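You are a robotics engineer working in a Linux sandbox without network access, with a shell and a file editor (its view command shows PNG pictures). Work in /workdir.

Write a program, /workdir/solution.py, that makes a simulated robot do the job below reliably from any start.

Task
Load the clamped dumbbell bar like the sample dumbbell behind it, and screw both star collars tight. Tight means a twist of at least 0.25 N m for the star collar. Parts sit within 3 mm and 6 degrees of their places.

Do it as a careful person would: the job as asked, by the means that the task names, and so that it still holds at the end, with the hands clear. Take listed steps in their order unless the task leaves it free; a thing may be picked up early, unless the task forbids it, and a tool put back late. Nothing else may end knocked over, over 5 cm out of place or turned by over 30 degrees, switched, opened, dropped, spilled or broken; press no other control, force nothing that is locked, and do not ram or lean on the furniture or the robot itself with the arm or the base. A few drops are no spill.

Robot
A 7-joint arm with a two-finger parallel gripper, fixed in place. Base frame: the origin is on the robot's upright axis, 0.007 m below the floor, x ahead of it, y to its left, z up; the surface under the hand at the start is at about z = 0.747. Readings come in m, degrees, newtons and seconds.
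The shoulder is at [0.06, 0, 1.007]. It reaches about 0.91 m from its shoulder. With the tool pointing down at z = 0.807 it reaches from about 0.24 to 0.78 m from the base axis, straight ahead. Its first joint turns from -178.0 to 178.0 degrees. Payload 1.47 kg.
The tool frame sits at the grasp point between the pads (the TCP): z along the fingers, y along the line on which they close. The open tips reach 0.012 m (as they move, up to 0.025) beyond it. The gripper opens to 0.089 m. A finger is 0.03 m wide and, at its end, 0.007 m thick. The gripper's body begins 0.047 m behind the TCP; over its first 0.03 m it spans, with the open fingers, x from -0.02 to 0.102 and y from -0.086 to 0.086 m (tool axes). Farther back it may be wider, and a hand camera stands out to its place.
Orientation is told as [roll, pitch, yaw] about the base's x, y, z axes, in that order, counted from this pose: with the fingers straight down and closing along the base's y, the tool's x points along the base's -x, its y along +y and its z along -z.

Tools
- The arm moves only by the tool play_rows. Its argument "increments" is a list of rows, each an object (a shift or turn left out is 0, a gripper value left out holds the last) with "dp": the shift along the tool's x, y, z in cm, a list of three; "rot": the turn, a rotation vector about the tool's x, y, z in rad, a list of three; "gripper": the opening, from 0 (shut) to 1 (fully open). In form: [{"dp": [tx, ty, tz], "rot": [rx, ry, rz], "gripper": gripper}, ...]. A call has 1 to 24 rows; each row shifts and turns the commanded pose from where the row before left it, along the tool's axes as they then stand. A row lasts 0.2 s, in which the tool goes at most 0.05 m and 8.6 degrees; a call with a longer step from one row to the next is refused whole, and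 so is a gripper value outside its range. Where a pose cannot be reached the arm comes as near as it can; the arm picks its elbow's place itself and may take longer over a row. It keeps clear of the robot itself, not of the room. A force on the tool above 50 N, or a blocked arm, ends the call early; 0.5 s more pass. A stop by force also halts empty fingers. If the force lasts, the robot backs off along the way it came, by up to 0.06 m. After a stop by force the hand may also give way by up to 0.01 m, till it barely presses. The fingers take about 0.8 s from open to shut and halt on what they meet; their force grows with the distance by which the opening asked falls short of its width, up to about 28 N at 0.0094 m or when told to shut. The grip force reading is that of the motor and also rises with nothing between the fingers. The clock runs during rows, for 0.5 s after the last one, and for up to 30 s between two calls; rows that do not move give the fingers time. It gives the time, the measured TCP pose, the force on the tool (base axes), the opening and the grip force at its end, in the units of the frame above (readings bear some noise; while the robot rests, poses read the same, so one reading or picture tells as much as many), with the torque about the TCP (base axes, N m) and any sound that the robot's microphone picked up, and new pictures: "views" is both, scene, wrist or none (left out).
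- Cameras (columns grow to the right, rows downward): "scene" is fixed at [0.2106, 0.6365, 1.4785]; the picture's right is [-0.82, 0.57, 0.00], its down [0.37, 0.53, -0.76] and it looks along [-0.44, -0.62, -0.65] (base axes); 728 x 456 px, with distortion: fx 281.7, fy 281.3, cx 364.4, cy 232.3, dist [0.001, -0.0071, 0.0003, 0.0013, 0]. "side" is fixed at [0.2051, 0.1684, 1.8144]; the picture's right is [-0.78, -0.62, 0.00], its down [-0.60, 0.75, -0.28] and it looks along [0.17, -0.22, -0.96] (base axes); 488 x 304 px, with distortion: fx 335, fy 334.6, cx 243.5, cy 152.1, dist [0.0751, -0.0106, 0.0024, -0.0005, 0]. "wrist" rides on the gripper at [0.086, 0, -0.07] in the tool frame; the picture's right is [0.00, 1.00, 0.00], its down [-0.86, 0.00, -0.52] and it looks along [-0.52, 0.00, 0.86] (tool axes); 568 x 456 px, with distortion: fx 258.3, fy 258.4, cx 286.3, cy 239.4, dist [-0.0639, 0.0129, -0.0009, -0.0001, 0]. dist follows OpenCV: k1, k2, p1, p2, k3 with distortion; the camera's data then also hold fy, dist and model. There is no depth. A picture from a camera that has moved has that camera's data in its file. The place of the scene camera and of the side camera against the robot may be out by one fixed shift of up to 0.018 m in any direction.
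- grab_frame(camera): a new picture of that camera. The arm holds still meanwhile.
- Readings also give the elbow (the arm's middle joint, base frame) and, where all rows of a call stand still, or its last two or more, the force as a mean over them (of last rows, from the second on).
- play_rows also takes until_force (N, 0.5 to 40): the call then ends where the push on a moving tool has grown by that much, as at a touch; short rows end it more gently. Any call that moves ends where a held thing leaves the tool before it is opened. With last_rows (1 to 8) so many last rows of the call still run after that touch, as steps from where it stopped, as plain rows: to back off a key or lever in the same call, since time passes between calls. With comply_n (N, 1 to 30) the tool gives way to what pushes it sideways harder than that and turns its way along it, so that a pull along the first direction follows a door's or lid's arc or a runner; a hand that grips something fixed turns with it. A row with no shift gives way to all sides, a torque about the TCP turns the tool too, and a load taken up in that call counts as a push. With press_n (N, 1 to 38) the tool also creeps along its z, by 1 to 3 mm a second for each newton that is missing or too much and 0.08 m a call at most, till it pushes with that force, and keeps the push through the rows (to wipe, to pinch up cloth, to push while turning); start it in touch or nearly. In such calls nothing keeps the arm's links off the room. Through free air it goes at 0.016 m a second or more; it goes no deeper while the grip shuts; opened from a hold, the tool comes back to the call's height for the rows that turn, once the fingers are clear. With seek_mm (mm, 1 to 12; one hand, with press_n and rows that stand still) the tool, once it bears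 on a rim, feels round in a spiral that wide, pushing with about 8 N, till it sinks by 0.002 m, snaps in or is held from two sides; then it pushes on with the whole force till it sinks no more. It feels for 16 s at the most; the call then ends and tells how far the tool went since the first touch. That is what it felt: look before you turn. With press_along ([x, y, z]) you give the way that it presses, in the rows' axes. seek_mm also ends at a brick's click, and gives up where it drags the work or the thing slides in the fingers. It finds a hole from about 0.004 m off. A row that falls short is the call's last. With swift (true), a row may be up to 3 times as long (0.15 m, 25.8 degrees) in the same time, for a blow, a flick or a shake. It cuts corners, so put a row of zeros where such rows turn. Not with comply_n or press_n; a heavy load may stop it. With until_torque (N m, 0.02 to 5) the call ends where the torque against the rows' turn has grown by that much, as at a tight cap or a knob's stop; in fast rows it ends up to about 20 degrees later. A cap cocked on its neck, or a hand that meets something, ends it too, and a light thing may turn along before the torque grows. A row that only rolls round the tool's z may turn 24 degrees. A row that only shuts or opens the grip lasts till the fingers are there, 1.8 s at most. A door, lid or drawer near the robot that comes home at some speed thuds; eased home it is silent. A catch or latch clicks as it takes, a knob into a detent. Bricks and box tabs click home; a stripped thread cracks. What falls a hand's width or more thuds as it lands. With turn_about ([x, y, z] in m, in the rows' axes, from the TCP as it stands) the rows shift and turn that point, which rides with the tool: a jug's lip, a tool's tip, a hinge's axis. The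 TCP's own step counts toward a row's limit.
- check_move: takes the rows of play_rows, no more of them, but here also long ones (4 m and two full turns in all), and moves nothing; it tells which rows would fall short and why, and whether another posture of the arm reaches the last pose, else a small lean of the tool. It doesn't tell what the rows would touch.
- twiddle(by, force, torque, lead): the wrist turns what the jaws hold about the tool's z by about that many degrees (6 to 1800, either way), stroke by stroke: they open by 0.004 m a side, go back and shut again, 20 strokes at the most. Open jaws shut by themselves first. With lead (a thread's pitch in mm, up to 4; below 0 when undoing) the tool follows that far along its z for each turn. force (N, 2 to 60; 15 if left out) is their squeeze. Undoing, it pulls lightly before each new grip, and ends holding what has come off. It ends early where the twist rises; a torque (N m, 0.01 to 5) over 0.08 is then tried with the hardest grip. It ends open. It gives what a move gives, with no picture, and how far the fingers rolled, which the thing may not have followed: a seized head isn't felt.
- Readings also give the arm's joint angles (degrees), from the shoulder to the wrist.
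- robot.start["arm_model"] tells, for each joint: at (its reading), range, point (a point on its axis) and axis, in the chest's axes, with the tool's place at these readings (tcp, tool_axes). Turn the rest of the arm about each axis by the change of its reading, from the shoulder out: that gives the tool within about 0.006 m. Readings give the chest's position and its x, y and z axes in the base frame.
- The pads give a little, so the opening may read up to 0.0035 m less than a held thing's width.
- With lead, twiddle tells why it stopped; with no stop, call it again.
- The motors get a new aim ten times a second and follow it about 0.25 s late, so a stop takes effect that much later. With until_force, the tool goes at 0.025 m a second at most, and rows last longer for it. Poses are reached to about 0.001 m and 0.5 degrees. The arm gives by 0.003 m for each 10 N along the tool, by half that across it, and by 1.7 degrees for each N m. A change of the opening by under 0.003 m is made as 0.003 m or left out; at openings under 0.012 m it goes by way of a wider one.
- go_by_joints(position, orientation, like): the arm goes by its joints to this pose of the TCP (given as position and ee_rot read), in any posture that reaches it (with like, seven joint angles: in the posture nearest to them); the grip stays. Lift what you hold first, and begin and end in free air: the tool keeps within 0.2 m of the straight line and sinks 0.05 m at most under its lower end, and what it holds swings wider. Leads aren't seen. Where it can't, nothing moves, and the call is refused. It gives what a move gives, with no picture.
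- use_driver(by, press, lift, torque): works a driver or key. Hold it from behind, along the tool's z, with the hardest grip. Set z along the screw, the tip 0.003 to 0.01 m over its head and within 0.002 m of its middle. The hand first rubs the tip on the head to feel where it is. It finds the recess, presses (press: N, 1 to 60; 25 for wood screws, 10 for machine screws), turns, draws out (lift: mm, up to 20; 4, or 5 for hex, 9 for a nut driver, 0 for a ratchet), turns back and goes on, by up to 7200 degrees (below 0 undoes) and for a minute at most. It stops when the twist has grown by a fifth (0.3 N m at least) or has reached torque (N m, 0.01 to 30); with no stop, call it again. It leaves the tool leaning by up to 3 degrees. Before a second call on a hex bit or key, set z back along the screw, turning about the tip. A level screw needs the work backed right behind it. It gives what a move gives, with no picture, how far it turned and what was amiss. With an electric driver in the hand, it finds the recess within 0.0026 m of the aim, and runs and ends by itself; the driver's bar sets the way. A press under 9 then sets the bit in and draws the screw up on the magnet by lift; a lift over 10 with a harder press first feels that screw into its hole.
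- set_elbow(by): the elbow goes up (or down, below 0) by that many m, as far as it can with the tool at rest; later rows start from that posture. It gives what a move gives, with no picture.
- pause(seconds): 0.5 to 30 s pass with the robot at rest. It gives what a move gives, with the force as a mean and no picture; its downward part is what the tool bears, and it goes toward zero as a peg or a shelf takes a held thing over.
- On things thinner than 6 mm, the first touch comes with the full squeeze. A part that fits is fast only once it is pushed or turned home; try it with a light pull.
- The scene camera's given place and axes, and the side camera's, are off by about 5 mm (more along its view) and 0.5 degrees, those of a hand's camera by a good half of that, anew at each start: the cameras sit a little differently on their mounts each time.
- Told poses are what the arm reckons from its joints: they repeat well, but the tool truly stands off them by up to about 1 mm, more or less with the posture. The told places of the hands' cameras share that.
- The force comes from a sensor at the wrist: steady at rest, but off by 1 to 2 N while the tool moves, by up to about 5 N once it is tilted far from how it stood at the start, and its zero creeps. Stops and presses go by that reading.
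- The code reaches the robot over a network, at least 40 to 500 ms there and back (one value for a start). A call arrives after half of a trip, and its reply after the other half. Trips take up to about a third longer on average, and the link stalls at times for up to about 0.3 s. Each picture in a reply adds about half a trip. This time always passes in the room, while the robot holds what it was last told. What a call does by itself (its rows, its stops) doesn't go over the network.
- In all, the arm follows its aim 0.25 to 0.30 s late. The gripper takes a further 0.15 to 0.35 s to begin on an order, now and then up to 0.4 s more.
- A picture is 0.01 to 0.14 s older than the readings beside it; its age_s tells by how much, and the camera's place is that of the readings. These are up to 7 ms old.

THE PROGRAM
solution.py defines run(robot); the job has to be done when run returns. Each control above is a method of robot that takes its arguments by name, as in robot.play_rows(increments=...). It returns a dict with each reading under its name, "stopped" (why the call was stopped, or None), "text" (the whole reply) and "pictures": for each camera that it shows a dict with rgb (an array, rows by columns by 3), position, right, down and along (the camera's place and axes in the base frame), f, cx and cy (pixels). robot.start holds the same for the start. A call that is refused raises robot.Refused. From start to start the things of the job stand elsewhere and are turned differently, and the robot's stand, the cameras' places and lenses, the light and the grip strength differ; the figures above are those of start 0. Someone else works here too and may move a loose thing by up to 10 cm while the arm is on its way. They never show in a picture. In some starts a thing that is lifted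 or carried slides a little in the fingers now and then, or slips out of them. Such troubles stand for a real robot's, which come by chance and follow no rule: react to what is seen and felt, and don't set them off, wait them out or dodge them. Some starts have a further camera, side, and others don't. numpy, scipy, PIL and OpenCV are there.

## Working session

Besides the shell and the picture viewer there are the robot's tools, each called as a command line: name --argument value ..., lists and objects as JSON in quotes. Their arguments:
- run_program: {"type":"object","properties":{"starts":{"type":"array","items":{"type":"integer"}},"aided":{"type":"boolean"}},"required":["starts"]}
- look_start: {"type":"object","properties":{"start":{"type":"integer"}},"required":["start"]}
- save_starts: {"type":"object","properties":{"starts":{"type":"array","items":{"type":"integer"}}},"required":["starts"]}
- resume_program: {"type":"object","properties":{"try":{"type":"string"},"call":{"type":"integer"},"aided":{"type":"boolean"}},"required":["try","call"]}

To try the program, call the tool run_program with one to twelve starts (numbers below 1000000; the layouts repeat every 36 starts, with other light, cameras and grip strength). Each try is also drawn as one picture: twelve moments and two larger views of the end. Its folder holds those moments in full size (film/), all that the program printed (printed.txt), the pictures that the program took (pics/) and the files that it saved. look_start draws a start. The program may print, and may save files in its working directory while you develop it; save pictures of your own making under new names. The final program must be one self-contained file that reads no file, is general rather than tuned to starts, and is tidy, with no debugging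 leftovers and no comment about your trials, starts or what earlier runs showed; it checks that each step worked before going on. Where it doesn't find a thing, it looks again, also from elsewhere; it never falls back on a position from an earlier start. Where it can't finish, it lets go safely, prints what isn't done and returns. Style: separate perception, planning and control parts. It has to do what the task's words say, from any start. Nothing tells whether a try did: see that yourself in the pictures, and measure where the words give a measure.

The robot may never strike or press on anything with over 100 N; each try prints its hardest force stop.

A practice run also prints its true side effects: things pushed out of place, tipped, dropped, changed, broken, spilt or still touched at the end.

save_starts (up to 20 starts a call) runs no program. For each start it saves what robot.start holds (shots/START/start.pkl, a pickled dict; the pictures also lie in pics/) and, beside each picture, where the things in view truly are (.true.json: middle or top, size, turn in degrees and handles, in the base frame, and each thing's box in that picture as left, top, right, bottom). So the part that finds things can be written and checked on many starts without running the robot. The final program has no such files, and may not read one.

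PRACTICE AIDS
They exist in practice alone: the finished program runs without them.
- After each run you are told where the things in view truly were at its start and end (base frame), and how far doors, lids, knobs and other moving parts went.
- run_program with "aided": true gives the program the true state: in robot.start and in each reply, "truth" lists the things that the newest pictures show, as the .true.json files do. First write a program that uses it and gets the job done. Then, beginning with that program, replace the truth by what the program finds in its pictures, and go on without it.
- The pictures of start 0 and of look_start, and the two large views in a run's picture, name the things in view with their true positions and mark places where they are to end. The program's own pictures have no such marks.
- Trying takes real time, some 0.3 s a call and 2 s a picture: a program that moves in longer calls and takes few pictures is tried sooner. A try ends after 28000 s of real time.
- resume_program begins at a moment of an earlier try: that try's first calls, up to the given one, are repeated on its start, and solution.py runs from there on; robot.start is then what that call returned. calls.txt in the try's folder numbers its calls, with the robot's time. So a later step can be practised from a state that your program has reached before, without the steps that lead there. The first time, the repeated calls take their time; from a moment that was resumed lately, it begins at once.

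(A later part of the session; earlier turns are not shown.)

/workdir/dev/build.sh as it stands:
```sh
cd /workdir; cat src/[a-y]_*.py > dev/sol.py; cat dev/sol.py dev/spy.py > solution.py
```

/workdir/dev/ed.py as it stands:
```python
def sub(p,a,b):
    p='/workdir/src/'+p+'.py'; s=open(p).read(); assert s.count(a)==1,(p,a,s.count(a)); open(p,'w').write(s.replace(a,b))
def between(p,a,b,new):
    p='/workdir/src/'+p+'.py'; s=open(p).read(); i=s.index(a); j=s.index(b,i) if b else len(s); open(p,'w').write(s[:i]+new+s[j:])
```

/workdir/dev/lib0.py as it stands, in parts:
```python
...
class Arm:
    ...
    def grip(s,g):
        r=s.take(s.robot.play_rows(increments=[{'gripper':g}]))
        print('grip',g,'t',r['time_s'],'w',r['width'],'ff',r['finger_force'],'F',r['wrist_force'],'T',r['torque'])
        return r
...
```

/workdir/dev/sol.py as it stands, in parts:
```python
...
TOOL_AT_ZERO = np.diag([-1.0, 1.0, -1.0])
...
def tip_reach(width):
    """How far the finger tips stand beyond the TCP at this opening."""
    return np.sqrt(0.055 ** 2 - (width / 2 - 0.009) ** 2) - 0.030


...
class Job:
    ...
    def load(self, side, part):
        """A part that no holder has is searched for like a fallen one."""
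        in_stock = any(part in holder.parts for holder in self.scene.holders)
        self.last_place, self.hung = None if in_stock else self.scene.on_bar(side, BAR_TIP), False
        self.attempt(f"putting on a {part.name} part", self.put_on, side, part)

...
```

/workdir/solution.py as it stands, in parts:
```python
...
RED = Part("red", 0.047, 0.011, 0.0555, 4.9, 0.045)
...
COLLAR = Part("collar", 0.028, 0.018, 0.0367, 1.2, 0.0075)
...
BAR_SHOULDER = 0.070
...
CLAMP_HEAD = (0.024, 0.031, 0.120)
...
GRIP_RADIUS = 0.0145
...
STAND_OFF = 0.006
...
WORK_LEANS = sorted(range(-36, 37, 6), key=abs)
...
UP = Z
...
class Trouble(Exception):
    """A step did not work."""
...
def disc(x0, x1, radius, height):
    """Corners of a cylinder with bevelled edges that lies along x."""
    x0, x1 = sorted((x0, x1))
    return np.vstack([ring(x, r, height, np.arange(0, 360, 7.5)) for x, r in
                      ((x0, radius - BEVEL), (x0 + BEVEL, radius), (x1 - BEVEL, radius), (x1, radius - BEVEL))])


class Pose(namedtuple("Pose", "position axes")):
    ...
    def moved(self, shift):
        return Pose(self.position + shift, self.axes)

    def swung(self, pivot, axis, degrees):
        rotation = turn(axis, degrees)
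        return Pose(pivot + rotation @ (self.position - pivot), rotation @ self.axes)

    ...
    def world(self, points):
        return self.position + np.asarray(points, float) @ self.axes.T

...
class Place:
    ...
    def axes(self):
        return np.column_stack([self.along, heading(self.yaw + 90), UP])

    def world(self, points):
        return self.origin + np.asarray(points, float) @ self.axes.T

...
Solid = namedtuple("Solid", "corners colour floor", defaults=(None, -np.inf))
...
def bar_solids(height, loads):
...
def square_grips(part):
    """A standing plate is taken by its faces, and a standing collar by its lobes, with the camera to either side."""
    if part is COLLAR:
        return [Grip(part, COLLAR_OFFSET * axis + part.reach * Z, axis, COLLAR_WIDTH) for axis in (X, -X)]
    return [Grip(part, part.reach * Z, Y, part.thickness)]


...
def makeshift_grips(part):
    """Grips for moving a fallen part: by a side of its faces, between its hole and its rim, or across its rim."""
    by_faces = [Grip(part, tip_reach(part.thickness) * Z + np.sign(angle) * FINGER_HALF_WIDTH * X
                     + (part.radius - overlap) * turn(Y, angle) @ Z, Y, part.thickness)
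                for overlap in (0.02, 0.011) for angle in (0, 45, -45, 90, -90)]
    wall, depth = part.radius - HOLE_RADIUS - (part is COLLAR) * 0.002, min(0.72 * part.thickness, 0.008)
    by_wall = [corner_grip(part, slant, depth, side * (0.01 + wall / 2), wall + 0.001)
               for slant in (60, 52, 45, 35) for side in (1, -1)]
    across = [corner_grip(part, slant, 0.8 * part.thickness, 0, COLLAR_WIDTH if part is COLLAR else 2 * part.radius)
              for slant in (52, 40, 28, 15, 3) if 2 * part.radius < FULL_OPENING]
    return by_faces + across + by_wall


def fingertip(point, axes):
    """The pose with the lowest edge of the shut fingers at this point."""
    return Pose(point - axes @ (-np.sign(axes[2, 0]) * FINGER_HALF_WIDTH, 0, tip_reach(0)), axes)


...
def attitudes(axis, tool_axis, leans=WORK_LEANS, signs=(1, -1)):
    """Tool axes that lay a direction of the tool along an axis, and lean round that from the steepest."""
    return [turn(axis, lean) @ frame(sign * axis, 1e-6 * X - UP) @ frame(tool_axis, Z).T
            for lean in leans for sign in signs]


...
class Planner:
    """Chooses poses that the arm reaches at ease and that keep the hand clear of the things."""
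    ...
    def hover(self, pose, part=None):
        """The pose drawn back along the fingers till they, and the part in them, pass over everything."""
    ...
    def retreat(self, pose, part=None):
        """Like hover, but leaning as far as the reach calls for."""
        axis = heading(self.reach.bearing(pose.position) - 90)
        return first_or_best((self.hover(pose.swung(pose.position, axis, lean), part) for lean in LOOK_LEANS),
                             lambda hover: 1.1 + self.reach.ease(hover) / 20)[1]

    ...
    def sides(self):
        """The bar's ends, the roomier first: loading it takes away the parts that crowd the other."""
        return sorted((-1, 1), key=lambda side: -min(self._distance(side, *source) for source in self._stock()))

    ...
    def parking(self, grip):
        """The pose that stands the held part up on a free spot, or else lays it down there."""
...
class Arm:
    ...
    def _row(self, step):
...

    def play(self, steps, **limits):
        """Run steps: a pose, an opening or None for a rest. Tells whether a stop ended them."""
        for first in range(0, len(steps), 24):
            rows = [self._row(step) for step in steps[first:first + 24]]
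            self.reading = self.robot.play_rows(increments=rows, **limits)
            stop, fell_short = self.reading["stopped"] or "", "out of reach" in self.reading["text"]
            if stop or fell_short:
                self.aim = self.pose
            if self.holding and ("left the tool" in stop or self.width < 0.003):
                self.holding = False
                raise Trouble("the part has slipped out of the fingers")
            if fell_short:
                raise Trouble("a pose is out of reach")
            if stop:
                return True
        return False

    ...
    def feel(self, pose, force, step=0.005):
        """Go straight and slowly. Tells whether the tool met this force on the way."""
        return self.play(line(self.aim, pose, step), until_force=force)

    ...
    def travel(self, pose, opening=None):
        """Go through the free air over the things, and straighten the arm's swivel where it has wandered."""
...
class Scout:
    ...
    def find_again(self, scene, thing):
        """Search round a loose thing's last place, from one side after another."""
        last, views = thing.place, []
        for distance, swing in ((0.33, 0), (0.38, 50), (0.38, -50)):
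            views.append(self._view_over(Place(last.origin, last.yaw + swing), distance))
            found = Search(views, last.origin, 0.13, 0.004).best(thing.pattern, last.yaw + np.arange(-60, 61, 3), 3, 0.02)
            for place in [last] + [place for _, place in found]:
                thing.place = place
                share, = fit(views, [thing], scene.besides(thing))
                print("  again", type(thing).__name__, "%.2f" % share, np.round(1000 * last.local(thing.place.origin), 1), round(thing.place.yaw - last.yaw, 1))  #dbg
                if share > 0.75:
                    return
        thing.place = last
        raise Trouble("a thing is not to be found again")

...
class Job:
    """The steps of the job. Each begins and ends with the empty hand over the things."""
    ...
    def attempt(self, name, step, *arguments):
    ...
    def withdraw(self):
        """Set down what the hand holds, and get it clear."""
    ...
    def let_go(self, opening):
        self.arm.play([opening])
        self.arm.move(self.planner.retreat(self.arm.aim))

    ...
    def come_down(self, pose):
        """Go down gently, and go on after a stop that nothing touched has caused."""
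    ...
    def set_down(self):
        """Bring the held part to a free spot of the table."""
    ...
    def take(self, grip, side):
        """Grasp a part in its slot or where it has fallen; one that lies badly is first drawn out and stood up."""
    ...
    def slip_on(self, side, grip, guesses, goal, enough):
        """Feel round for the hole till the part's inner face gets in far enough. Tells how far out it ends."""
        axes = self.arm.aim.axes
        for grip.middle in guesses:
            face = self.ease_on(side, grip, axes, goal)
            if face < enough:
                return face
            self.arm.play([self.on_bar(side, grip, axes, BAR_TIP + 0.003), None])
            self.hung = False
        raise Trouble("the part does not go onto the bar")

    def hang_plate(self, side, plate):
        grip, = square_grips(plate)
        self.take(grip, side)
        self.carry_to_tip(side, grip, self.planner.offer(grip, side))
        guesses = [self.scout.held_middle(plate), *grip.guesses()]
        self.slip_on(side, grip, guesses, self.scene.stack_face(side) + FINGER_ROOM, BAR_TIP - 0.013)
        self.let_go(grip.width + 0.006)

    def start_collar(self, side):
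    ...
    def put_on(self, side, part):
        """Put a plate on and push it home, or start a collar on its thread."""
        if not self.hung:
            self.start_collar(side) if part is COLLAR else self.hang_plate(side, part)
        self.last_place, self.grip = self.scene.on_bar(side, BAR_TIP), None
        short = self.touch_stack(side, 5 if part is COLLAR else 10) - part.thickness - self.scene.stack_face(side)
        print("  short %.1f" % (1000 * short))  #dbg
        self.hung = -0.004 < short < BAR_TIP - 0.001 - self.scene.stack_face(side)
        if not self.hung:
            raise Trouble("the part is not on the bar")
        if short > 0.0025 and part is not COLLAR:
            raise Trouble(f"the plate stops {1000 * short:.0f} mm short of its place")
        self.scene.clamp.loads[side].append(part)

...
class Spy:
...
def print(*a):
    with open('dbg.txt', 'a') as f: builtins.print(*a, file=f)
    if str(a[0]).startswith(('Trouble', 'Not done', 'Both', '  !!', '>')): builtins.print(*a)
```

```bash
cd /workdir && cat > dev/flat.py <<'EOF'

def run(robot):
    robot=Spy(robot); job=Job(robot); arm=job.arm
    job.scene=job.attempt("finding the things",job.scout.survey); P=job.planner=Planner(job.reach,job.scene)
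    side=P.sides()[0]; g,=square_grips(RED); job.take(g,side)
    for k in range(3):
        pose=P.parking(g); arm.feel(P.retreat(arm.aim,RED),17)
        foot=pose.world(g.middle)-RED.radius*UP
        pose=max((pose.swung(foot,pose.axes[:,0],a).moved(0.006*UP) for a in (25,-25)),key=job.reach.ease)
        arm.travel(P.hover(pose,RED)); job.come_down(pose); job.last_place,job.grip=foot,None; job.let_go(0.03)
        for n in range(3):
            try: job.take(g,side); print('> ok',n); break
            except Trouble as t: print('> fail',t); job.withdraw()
        else: return
    job.set_down()
EOF
sh dev/build.sh; cat dev/flat.py >> solution.py
```

```text
(no output)
```

run_program --starts '[162,168,165,167]' --aided true

```text
start 162: the program ran to its end; ended at 762 s after 285 calls; force stops 0; side effects: none; picture: runs/037_start162/film.png
truly, at the start (base frame, m): red weight plate middle [0.2, 0.457, 0.796], turned 24.0 degrees; red weight plate middle [0.147, 0.578, 0.796], turned 24.0 degrees; blue weight plate middle [0.235, 0.376, 0.785], turned 24.0 degrees; blue weight plate middle [0.165, 0.538, 0.785], turned 24.0 degrees; yellow weight plate middle [0.218, 0.417, 0.778], turned 24.0 degrees; red weight plate middle [0.394, 0.263, 0.796], turned 56.0 degrees; red weight plate middle [0.504, 0.19, 0.796], turned 56.0 degrees; blue weight plate middle [0.358, 0.287, 0.785], turned 56.0 degrees; blue weight plate middle [0.468, 0.214, 0.785], turned 56.0 degrees; yellow weight plate middle [0.541, 0.166, 0.778], turned 56.0 degrees; star collar middle [0.183, 0.497, 0.777], turned -66.0 degrees; star collar middle [0.431, 0.239, 0.777], turned -32.0 degrees; slotted plate holder middle [0.191, 0.477, 0.753], turned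 -66.0 degrees
truly, at the end (base frame, m): red weight plate middle [0.692, 0.187, 0.789], turned -90.0 degrees; red weight plate middle [0.147, 0.578, 0.796], turned 24.0 degrees; blue weight plate middle [0.235, 0.376, 0.785], turned 24.0 degrees; blue weight plate middle [0.165, 0.538, 0.785], turned 24.0 degrees; yellow weight plate middle [0.218, 0.417, 0.778], turned 24.0 degrees; red weight plate middle [0.394, 0.263, 0.796], turned 56.0 degrees; red weight plate middle [0.504, 0.19, 0.796], turned 56.0 degrees; blue weight plate middle [0.358, 0.287, 0.785], turned 56.0 degrees; blue weight plate middle [0.468, 0.214, 0.785], turned 56.0 degrees; yellow weight plate middle [0.541, 0.166, 0.778], turned 56.0 degrees; star collar middle [0.183, 0.497, 0.777], turned -66.0 degrees; star collar middle [0.431, 0.239, 0.777], turned -32.0 degrees; slotted plate holder middle [0.449, 0.226, 0.753], turned -34.0 degrees
> ok 0
  !! call 128 t 326.4 stopped in row 13: the held thing left the tool; the commanded pose is now the measured one {}
> fail the part has slipped out of the fingers
  !! call 151 t 386.2 stopped in row 11: the held thing left the tool; the commanded pose is now the measured one {}
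> fail the part has slipped out of the fingers
> ok 2
> ok 0

start 168: the program ran to its end; ended at 810 s after 294 calls; force stops 0; side effects: none; picture: runs/037_start168/film.png
truly, at the start (base frame, m): red weight plate middle [0.206, 0.511, 0.793], turned 34.0 degrees; red weight plate middle [0.132, 0.62, 0.793], turned 34.0 degrees; blue weight plate middle [0.256, 0.438, 0.783], turned 34.0 degrees; blue weight plate middle [0.156, 0.584, 0.783], turned 34.0 degrees; yellow weight plate middle [0.231, 0.475, 0.775], turned 34.0 degrees; red weight plate middle [0.415, 0.325, 0.793], turned 46.0 degrees; red weight plate middle [0.509, 0.233, 0.793], turned 46.0 degrees; blue weight plate middle [0.383, 0.356, 0.783], turned 46.0 degrees; blue weight plate middle [0.478, 0.264, 0.783], turned 46.0 degrees; yellow weight plate middle [0.541, 0.202, 0.775], turned 46.0 degrees; star collar middle [0.181, 0.547, 0.774], turned -55.0 degrees; star collar middle [0.446, 0.294, 0.774], turned -43.0 degrees; slotted plate holder middle [0.462, 0.279, 0.751], turned -44.0 degrees; sample dumbbell middle [0.58, 0.533, 0.785], turned -44.0 degrees
truly, at the end (base frame, m): red weight plate middle [0.626, 0.33, 0.786], turned -90.0 degrees; red weight plate middle [0.132, 0.62, 0.793], turned 34.0 degrees; blue weight plate middle [0.256, 0.438, 0.783], turned 34.0 degrees; blue weight plate middle [0.156, 0.584, 0.783], turned 34.0 degrees; yellow weight plate middle [0.231, 0.475, 0.775], turned 34.0 degrees; red weight plate middle [0.415, 0.325, 0.794], turned 46.0 degrees; red weight plate middle [0.509, 0.233, 0.793], turned 46.0 degrees; blue weight plate middle [0.383, 0.356, 0.783], turned 46.0 degrees; blue weight plate middle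 [0.478, 0.264, 0.783], turned 46.0 degrees; yellow weight plate middle [0.541, 0.202, 0.775], turned 46.0 degrees; star collar middle [0.181, 0.547, 0.774], turned -55.0 degrees; star collar middle [0.446, 0.294, 0.774], turned -46.0 degrees; slotted plate holder middle [0.462, 0.279, 0.751], turned -44.0 degrees; sample dumbbell middle [0.58, 0.533, 0.785], turned -44.0 degrees; sample sign middle [0.626, 0.714, 0.819], turned -41.0 degrees
  !! call 73 t 172.9 stopped in row 11: the held thing left the tool; the commanded pose is now the measured one {}
> fail the part has slipped out of the fingers
  !! call 99 t 242.7 stopped in row 10: the held thing left the tool; the commanded pose is now the measured one {}
> fail the part has slipped out of the fingers
> ok 2
> ok 0
> ok 0

start 165: the program ran to its end; ended at 355 s after 181 calls; force stops 0; side effects: db left on the floor; picture: runs/037_start165/film.png
truly, at the start (base frame, m): red weight plate middle [0.214, 0.441, 0.797], turned 51.0 degrees; red weight plate middle [0.111, 0.524, 0.797], turned 51.0 degrees; blue weight plate middle [0.282, 0.385, 0.786], turned 51.0 degrees; blue weight plate middle [0.146, 0.496, 0.786], turned 51.0 degrees; yellow weight plate middle [0.248, 0.413, 0.778], turned 51.0 degrees; red weight plate middle [0.435, 0.3, 0.797], turned 72.0 degrees; red weight plate middle [0.56, 0.26, 0.797], turned 72.0 degrees; blue weight plate middle [0.393, 0.314, 0.786], turned 72.0 degrees; blue weight plate middle [0.518, 0.273, 0.786], turned 72.0 degrees; yellow weight plate middle [0.602, 0.246, 0.778], turned 72.0 degrees; star collar middle [0.18, 0.468, 0.777], turned -38.0 degrees; star collar middle [0.477, 0.287, 0.777], turned -16.0 degrees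; slotted plate holder middle [0.197, 0.455, 0.754], turned -39.0 degrees; sample dumbbell middle [0.528, 0.6, 0.788], turned -58.0 degrees; slotted plate holder middle [0.498, 0.28, 0.754], turned -18.0 degrees
truly, at the end (base frame, m): red weight plate middle [-0.241, 0.039, 0.049], turned 100.0 degrees; red weight plate middle [0.111, 0.524, 0.797], turned 51.0 degrees; blue weight plate middle [0.282, 0.385, 0.786], turned 51.0 degrees; blue weight plate middle [0.146, 0.496, 0.786], turned 51.0 degrees; yellow weight plate middle [0.248, 0.413, 0.778], turned 51.0 degrees; red weight plate middle [0.435, 0.3, 0.797], turned 72.0 degrees; red weight plate middle [0.56, 0.26, 0.797], turned 72.0 degrees; blue weight plate middle [0.393, 0.314, 0.786], turned 72.0 degrees; blue weight plate middle [0.518, 0.273, 0.786], turned 72.0 degrees; yellow weight plate middle [0.602, 0.246, 0.778], turned 72.0 degrees; star collar middle [0.18, 0.468, 0.777], turned -39.0 degrees; star collar middle [0.477, 0.287, 0.777], turned -16.0 degrees; slotted plate holder middle [0.498, 0.28, 0.754], turned -18.0 degrees; sample dumbbell middle [0.528, 0.6, 0.788], turned -58.0 degrees; slotted plate holder middle [0.197, 0.455, 0.754], turned -39.0 degrees
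  !! call 74 t 163.2 stopped in row 3: the held thing left the tool; the commanded pose is now the measured one {'heard': 'thud'}
> fail the part has slipped out of the fingers
  !! call 75 t 164.3 None {'heard': 'thud, thud'}
> fail the fallen red part is not to be seen
> fail the fallen red part is not to be seen

start 167: the program ran to its end; ended at 778 s after 304 calls; force stops 0; side effects: none; picture: runs/037_start167/film.png
truly, at the start (base frame, m): red weight plate middle [0.225, 0.42, 0.795], turned 43.0 degrees; red weight plate middle [0.135, 0.516, 0.795], turned 43.0 degrees; blue weight plate middle [0.285, 0.356, 0.785], turned 43.0 degrees; blue weight plate middle [0.165, 0.484, 0.785], turned 43.0 degrees; yellow weight plate middle [0.255, 0.388, 0.777], turned 43.0 degrees; red weight plate middle [0.398, 0.189, 0.795], turned 53.0 degrees; red weight plate middle [0.504, 0.11, 0.795], turned 53.0 degrees; blue weight plate middle [0.363, 0.215, 0.785], turned 53.0 degrees; blue weight plate middle [0.469, 0.136, 0.785], turned 53.0 degrees; yellow weight plate middle [0.54, 0.084, 0.777], turned 53.0 degrees; star collar middle [0.195, 0.452, 0.776], turned -46.0 degrees; star collar middle [0.434, 0.163, 0.776], turned -35.0 degrees; slotted plate holder middle [0.451, 0.149, 0.753], turned -37.0 degrees; sample dumbbell middle [0.599, 0.35, 0.787], turned -54.0 degrees
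truly, at the end (base frame, m): red weight plate middle [0.225, 0.42, 0.795], turned 43.0 degrees; red weight plate middle [0.135, 0.516, 0.795], turned 43.0 degrees; blue weight plate middle [0.285, 0.356, 0.785], turned 43.0 degrees; blue weight plate middle [0.165, 0.484, 0.785], turned 43.0 degrees; yellow weight plate middle [0.255, 0.388, 0.777], turned 43.0 degrees; red weight plate middle [0.354, 0.572, 0.788], turned 90.0 degrees; red weight plate middle [0.504, 0.11, 0.795], turned 53.0 degrees; blue weight plate middle [0.363, 0.215, 0.785], turned 53.0 degrees; blue weight plate middle [0.469, 0.136, 0.785], turned 53.0 degrees; yellow weight plate middle [0.54, 0.084, 0.777], turned 53.0 degrees; star collar middle [0.195, 0.452, 0.776], turned -46.0 degrees; star collar middle [0.434, 0.163, 0.776], turned 143.0 degrees; slotted plate holder middle [0.21, 0.436, 0.753], turned -47.0 degrees; sample dumbbell middle [0.599, 0.35, 0.787], turned -54.0 degrees
  !! call 77 t 170.1 stopped in row 19: the held thing left the tool; the commanded pose is now the measured one {}
> fail the part has slipped out of the fingers
> ok 1
> ok 0
  !! call 232 t 588.4 stopped in row 8: the held thing left the tool; the commanded pose is now the measured one {}
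> fail the part has slipped out of the fingers
> ok 1
```

```bash
cd /workdir && cat dev/lg.py | head -40; cat > dev/t28.py <<'EOF'
import sys; sys.path.insert(0,'dev')
from lg import load
import numpy as np
from sol import *
np.set_printoptions(precision=1,suppress=True,linewidth=200)
for run in sys.argv[1:]:
    L=[e for e in load(run) if e[1]=='play_rows']
    tz=[r for c,n,k,r in load(run) if n=='state' and r.get('scene')]
    print(run)
    for i,(c,n,k,r) in enumerate(L):
        if k['increments']==[{'gripper':0.0}] and 0.03<r['width']<0.04:
            A=Rotation.from_euler('xyz',r['ee_rot'],degrees=True).as_matrix()@TOOL_AT_ZERO
            cor=min((np.array(r['position'])+A@(s*0.015,0,tip_reach(r['width'])))[2] for s in (-1,1))
            s='%d slant %.0f xz %.1f cz %.1f w %.1f F0 %s F %s T %s'%(c,np.degrees(np.arcsin(-A[2,2])),A[2,0],1000*cor,1000*r['width'],np.array(L[i-1][3]['wrist_force'])@A,np.array(r['wrist_force'])@A,100*np.array(r['torque'])@A)
            for c2,n2,k2,r2 in L[i+1:i+7]:
                s+=' %.1f'%(1000*r2['width'])
                if r2['stopped'] and 'left' in r2['stopped']: s+=' LOST'; break
            print(s)
EOF
dev/py dev/t28.py runs/037_start16*
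```

```text
import sys,pickle,numpy as np
def load(d):
    out=[]
    with open(d+'/log.pkl','rb') as f:
        while True:
            try: out.append(pickle.load(f))
            except EOFError: return out
if __name__=='__main__':
    a,b=map(int,sys.argv[2:4])
    for n,name,k,r in load(sys.argv[1]):
        if a<=n<=b and name!='state':
            if 'time_s' not in r: print(n,name); continue
            kk={x:(len(y) if x=='increments' else y) for x,y in k.items() if x not in('position','orientation','like')}
            extra=[l for l in r.get('text','').split('\n') if l.split(':')[0] not in ('time_s','position','ee_rot','wrist_force','torque','width','finger_force','joint angles','elbow','chest position','chest axes','mean force',"joints allow a turn about the tool's z of")]
            print(n,name[:4],list(kk.values()),'t',r['time_s'],r['position'],'F',r['wrist_force'],'w',r['width'],(r['joint angles'],r['elbow'][2]) if 'j' in sys.argv[4:] else '',r['torque'] if 't' in sys.argv[4:] else '',[e[:200] for e in extra] or '')
runs/037_start162
69 slant 30 xz 0.9 cz 744.7 w 36.0 F0 [ 0.3  0.6 -1.8] F [ 0.7 -0.9 -2.1] T [ 6.3 -7.  -9.2] 34.7 34.7 34.7 34.7 34.7 34.7
126 slant 30 xz 0.9 cz 744.7 w 36.0 F0 [ 0.5 -0.1 -2.1] F [-0.2 -0.9 -3.1] T [  0.9 -15.1  15.7] 34.4 0.0 LOST
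150 slant 30 xz 0.9 cz 744.4 w 35.7 F0 [ 0.5  1.4 -2.1] F [ 1.3 -1.  -3.5] T [ 9.8 -9.  -1. ] 0.0 LOST
171 slant 30 xz 0.9 cz 744.4 w 35.7 F0 [ 0.7  1.2 -2.4] F [ 1.7 -0.5 -3.9] T [ 11.2 -11.   -8.7] 34.7 34.7 34.7 34.7 34.7 34.7
236 slant 30 xz 0.9 cz 744.6 w 35.7 F0 [ 0.4  0.  -2.2] F [ 2.2 -1.2 -1.5] T [  1.3 -12.9   2.3] 34.4 34.4 34.4 34.4 34.4 34.4
runs/037_start165
70 slant 30 xz 0.9 cz 744.7 w 35.6 F0 [-0.4  1.2  0.2] F [ 0.2  2.8 -0.8] T [27.7  5.   9.9] 34.8 34.8 34.8 0.0 LOST
runs/037_start167
75 slant 38 xz 0.8 cz 744.0 w 35.1 F0 [-0.  -0.2 -0.2] F [ 1.6 -2.4 -2.2] T [0.7 2.6 2.6] 35.1 0.0 LOST
103 slant 38 xz 0.8 cz 743.7 w 35.6 F0 [ 0.2 -0.1 -0.3] F [-0.6 -0.7 -1.4] T [ -5.6 -10.   -0.7] 35.1 35.1 35.1 35.1 35.1 35.1
167 slant 38 xz 0.8 cz 743.6 w 35.6 F0 [-0.5 -0.1 -0.5] F [ 0.  -1.8 -0.9] T [-5.3  2.6 -6.8] 35.1 35.1 35.1 35.1 35.1 35.1
231 slant 38 xz 0.8 cz 743.9 w 35.1 F0 [-0.1 -0.4 -0.3] F [ 1.4 -2.6 -2.2] T [-0.6  6.3 -0.7] 14.0 LOST
260 slant 38 xz 0.8 cz 743.7 w 35.1 F0 [-0.2 -0.6 -0.1] F [ 1.3 -2.5 -2.4] T [-7.   0.7 -7.3] 35.1 35.1 35.1 35.1 34.8 34.8
runs/037_start168
72 slant 38 xz 0.8 cz 742.5 w 35.2 F0 [ 0.7  1.2 -0. ] F [ 0.4  2.6 -1.3] T [20.3 -5.6  1.5] 0.0 LOST
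97 slant 38 xz 0.8 cz 742.9 w 35.2 F0 [ 0.2  1.1 -0.4] F [ 1.9  1.9 -2.6] T [12.7 -8.5  4.9] 34.6 0.0 LOST
123 slant 38 xz 0.8 cz 742.9 w 34.9 F0 [ 0.4  0.7 -0.1] F [ 2.   3.  -1.1] T [ 9.5 -4.9 -2.4] 34.9 34.9 34.9 34.9 34.9 34.9
186 slant 38 xz 0.8 cz 743.2 w 34.9 F0 [ 0.4  0.9 -0.1] F [ 1.6  2.8 -3.2] T [24.9 -5.4  6.1] 34.9 34.9 34.9 34.9 34.9 34.9
249 slant 38 xz 0.8 cz 742.7 w 34.9 F0 [ 0.2  1.1 -0.7] F [ 0.3  3.2 -1.5] T [18.6  2.6 -2.2] 34.9 34.9 34.9 34.9 34.9 34.9
```

```bash
cd /workdir && cat > dev/final.sh <<'EOF'
cd /workdir; cat src/[a-y]_*.py | grep -v '#dbg$' > solution.py
EOF
sh dev/final.sh; awk 'length>120{print FILENAME":"FNR": "$0}' solution.py; python3 -m pyflakes solution.py 2>&1 | head; cat > tmp/unused.py <<'EOF'
import re,ast
s=open('/workdir/solution.py').read(); t=ast.parse(s)
names=set()
for n in ast.walk(t):
    if isinstance(n,(ast.FunctionDef,ast.ClassDef)): names.add(n.name)
    if isinstance(n,ast.Name) and isinstance(n.ctx,ast.Store): names.add(n.id)
    if isinstance(n,ast.Attribute) and isinstance(n.ctx,ast.Store): names.add(n.attr)
    if isinstance(n,ast.alias): names.add(n.asname or n.name)
    if isinstance(n,ast.arg): names.add(n.arg)
for n in sorted(names):
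    if len(re.findall(r'\b'+re.escape(n)+r'\b',s))<2: print('unused',n)
EOF
dev/py tmp/unused.py; grep -n "Refused" solution.py
```

```text
solution.py:394:         return [Solid(disc(-CLAMP_HEAD[0], CLAMP_HEAD[0], GRIP_RADIUS, RED.radius)), *bar_solids(RED.radius, self.loads)]
solution.py:1259:         poses = [fingertip(place.world((side * (BAR_SHOULDER + 0.007), 0, 2 * RED.radius + STAND_OFF)) - shift / 2, axes)
solution.py:1596:             found = Search(views, last.origin, 0.13, 0.004).best(thing.pattern, last.yaw + np.arange(-60, 61, 3), 3, 0.02)
python3.13: No module named pyflakes
1399:            with suppress(self.robot.Refused):
1517:        except self.robot.Refused:
1684:            except (Trouble, self.arm.robot.Refused) as trouble:
```

```bash
cd /workdir && cat > tmp/e.py <<'EOF'
from ed import *
sub('n_plan',"""for slant in (60, 52, 45, 35) for side""","""for slant in (52, 60, 45, 35) for side""")
sub('c_fit',"""        return [Solid(disc(-CLAMP_HEAD[0], CLAMP_HEAD[0], GRIP_RADIUS, RED.radius)), *bar_solids(RED.radius, self.loads)]
""","""        handle = Solid(disc(-CLAMP_HEAD[0], CLAMP_HEAD[0], GRIP_RADIUS, RED.radius))
        return [handle, *bar_solids(RED.radius, self.loads)]
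""")
sub('n_plan',"""        poses = [fingertip(place.world((side * (BAR_SHOULDER + 0.007), 0, 2 * RED.radius + STAND_OFF)) - shift / 2, axes)
                 for axes in attitudes(place.along, Y, WORK_LEANS[5:]) for side in (-1, 1)]
""","""        tops = [place.world((side * (BAR_SHOULDER + 0.007), 0, 2 * RED.radius + STAND_OFF)) for side in (-1, 1)]
        poses = [fingertip(top - shift / 2, axes) for axes in attitudes(place.along, Y, WORK_LEANS[5:]) for top in tops]
""")
sub('q_scout',"""        last, views = thing.place, []
""","""        last, views, yaws = thing.place, [], thing.place.yaw + np.arange(-60, 61, 3)
""")
sub('q_scout',"""last.yaw + np.arange(-60, 61, 3), 3, 0.02)""","""yaws, 3, 0.02)""")
sub('r_job',"""        if not self.hung:
            self.start_collar(side) if part is COLLAR else self.hang_plate(side, part)
""","""        if not self.hung and part is COLLAR:
            self.start_collar(side)
        elif not self.hung:
            self.hang_plate(side, part)
""")
sub('r_job',"""        for grip.middle in guesses:
""","""        for guess in guesses:
            grip.middle = guess
""")
sub('r_job',"""except (Trouble, self.arm.robot.Refused) as trouble:""","""except Trouble as trouble:""")
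sub('p_arm',"""            rows = [self._row(step) for step in steps[first:first + 24]]
            self.reading = self.robot.play_rows(increments=rows, **limits)
""","""            self._send([self._row(step) for step in steps[first:first + 24]], limits)
""")
sub('p_arm',"""    def play(self, steps, **limits):""","""    def _send(self, rows, limits):
        try:
            self.reading = self.robot.play_rows(increments=rows, **limits)
        except self.robot.Refused as refusal:
            self.aim = self.pose
            raise Trouble(f"a move was refused: {refusal}") from None

    def play(self, steps, **limits):""")
EOF
PYTHONPATH=dev dev/py tmp/e.py; sh dev/final.sh; awk 'length>120{print FILENAME":"FNR": "$0}' solution.py; sh dev/build.sh; cat dev/spy.py; dev/py -c "import sys; sys.path.insert(0,'.'); import solution"
```

```text
import pickle
np.set_printoptions(suppress=True, linewidth=200, precision=4)
def state_of(job):
    sc = job.scene
    nm = lambda ps: [p and p.name for p in ps]
    pl = lambda t: (t.place.origin.tolist(), float(t.place.yaw))
    return dict(aim=(job.arm.aim.position.tolist(), job.arm.aim.axes.tolist()), mount=job.scout.calibration.mount.tolist(), colour=job.scout.calibration.table_colour.tolist(), tone=float(job.scout.calibration.wood_tone),
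                scene=sc and dict(spots=sc.table_spots.tolist(), clamp=(pl(sc.clamp), {s: nm(l) for s, l in sc.clamp.loads.items()}), sample=(pl(sc.sample), {s: nm(l) for s, l in sc.sample.loads.items()}),
                                  holders=[(pl(h), nm(h.parts), nm(h.frames)) for h in sc.holders]))
class Spy:
    def __init__(s, robot):
        s.robot, s.start, s.Refused, s.calls, s.last, s.truth = robot, robot.start, robot.Refused, 0, robot.start, {}
        s.log = open('log.pkl', 'wb'); s.put('start', {}, robot.start)
    def put(s, name, k, r):
        pickle.dump((s.calls, name, k, {a: b for a, b in r.items() if a != 'pictures'}), s.log); s.log.flush()
    def checkpoint(s, job):
        s.put('state', {}, state_of(job))
    def __getattr__(s, name):
        def call(**k):
            s.calls += 1
            r = getattr(s.robot, name)(**k); s.put(name, k, r)
            if name == 'grab_frame':
                d = dict(r['pictures'][k['camera']]); d['width'] = s.last['width']
                d['tool'] = (np.array(s.last['position']), Rotation.from_euler('xyz', s.last['ee_rot'], degrees=True).as_matrix() @ TOOL_AT_ZERO)
                pickle.dump(d, open('v%03d.pkl' % s.calls, 'wb'))
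            else:
                s.last = r
                if r['stopped'] and not ('until_force' in k or 'until_torque' in k) or 'left' in str(r['stopped']) or any('sound' in x or 'heard' in x for x in r):
                    print('  !! call', s.calls, 't', r['time_s'], r['stopped'], {x: r[x] for x in r if 'sound' in x or 'heard' in x})
            return r
        return call
import builtins
def print(*a):
    with open('dbg.txt', 'a') as f: builtins.print(*a, file=f)
    if str(a[0]).startswith(('Trouble', 'Not done', 'Both', '  !!', '>')): builtins.print(*a)
```

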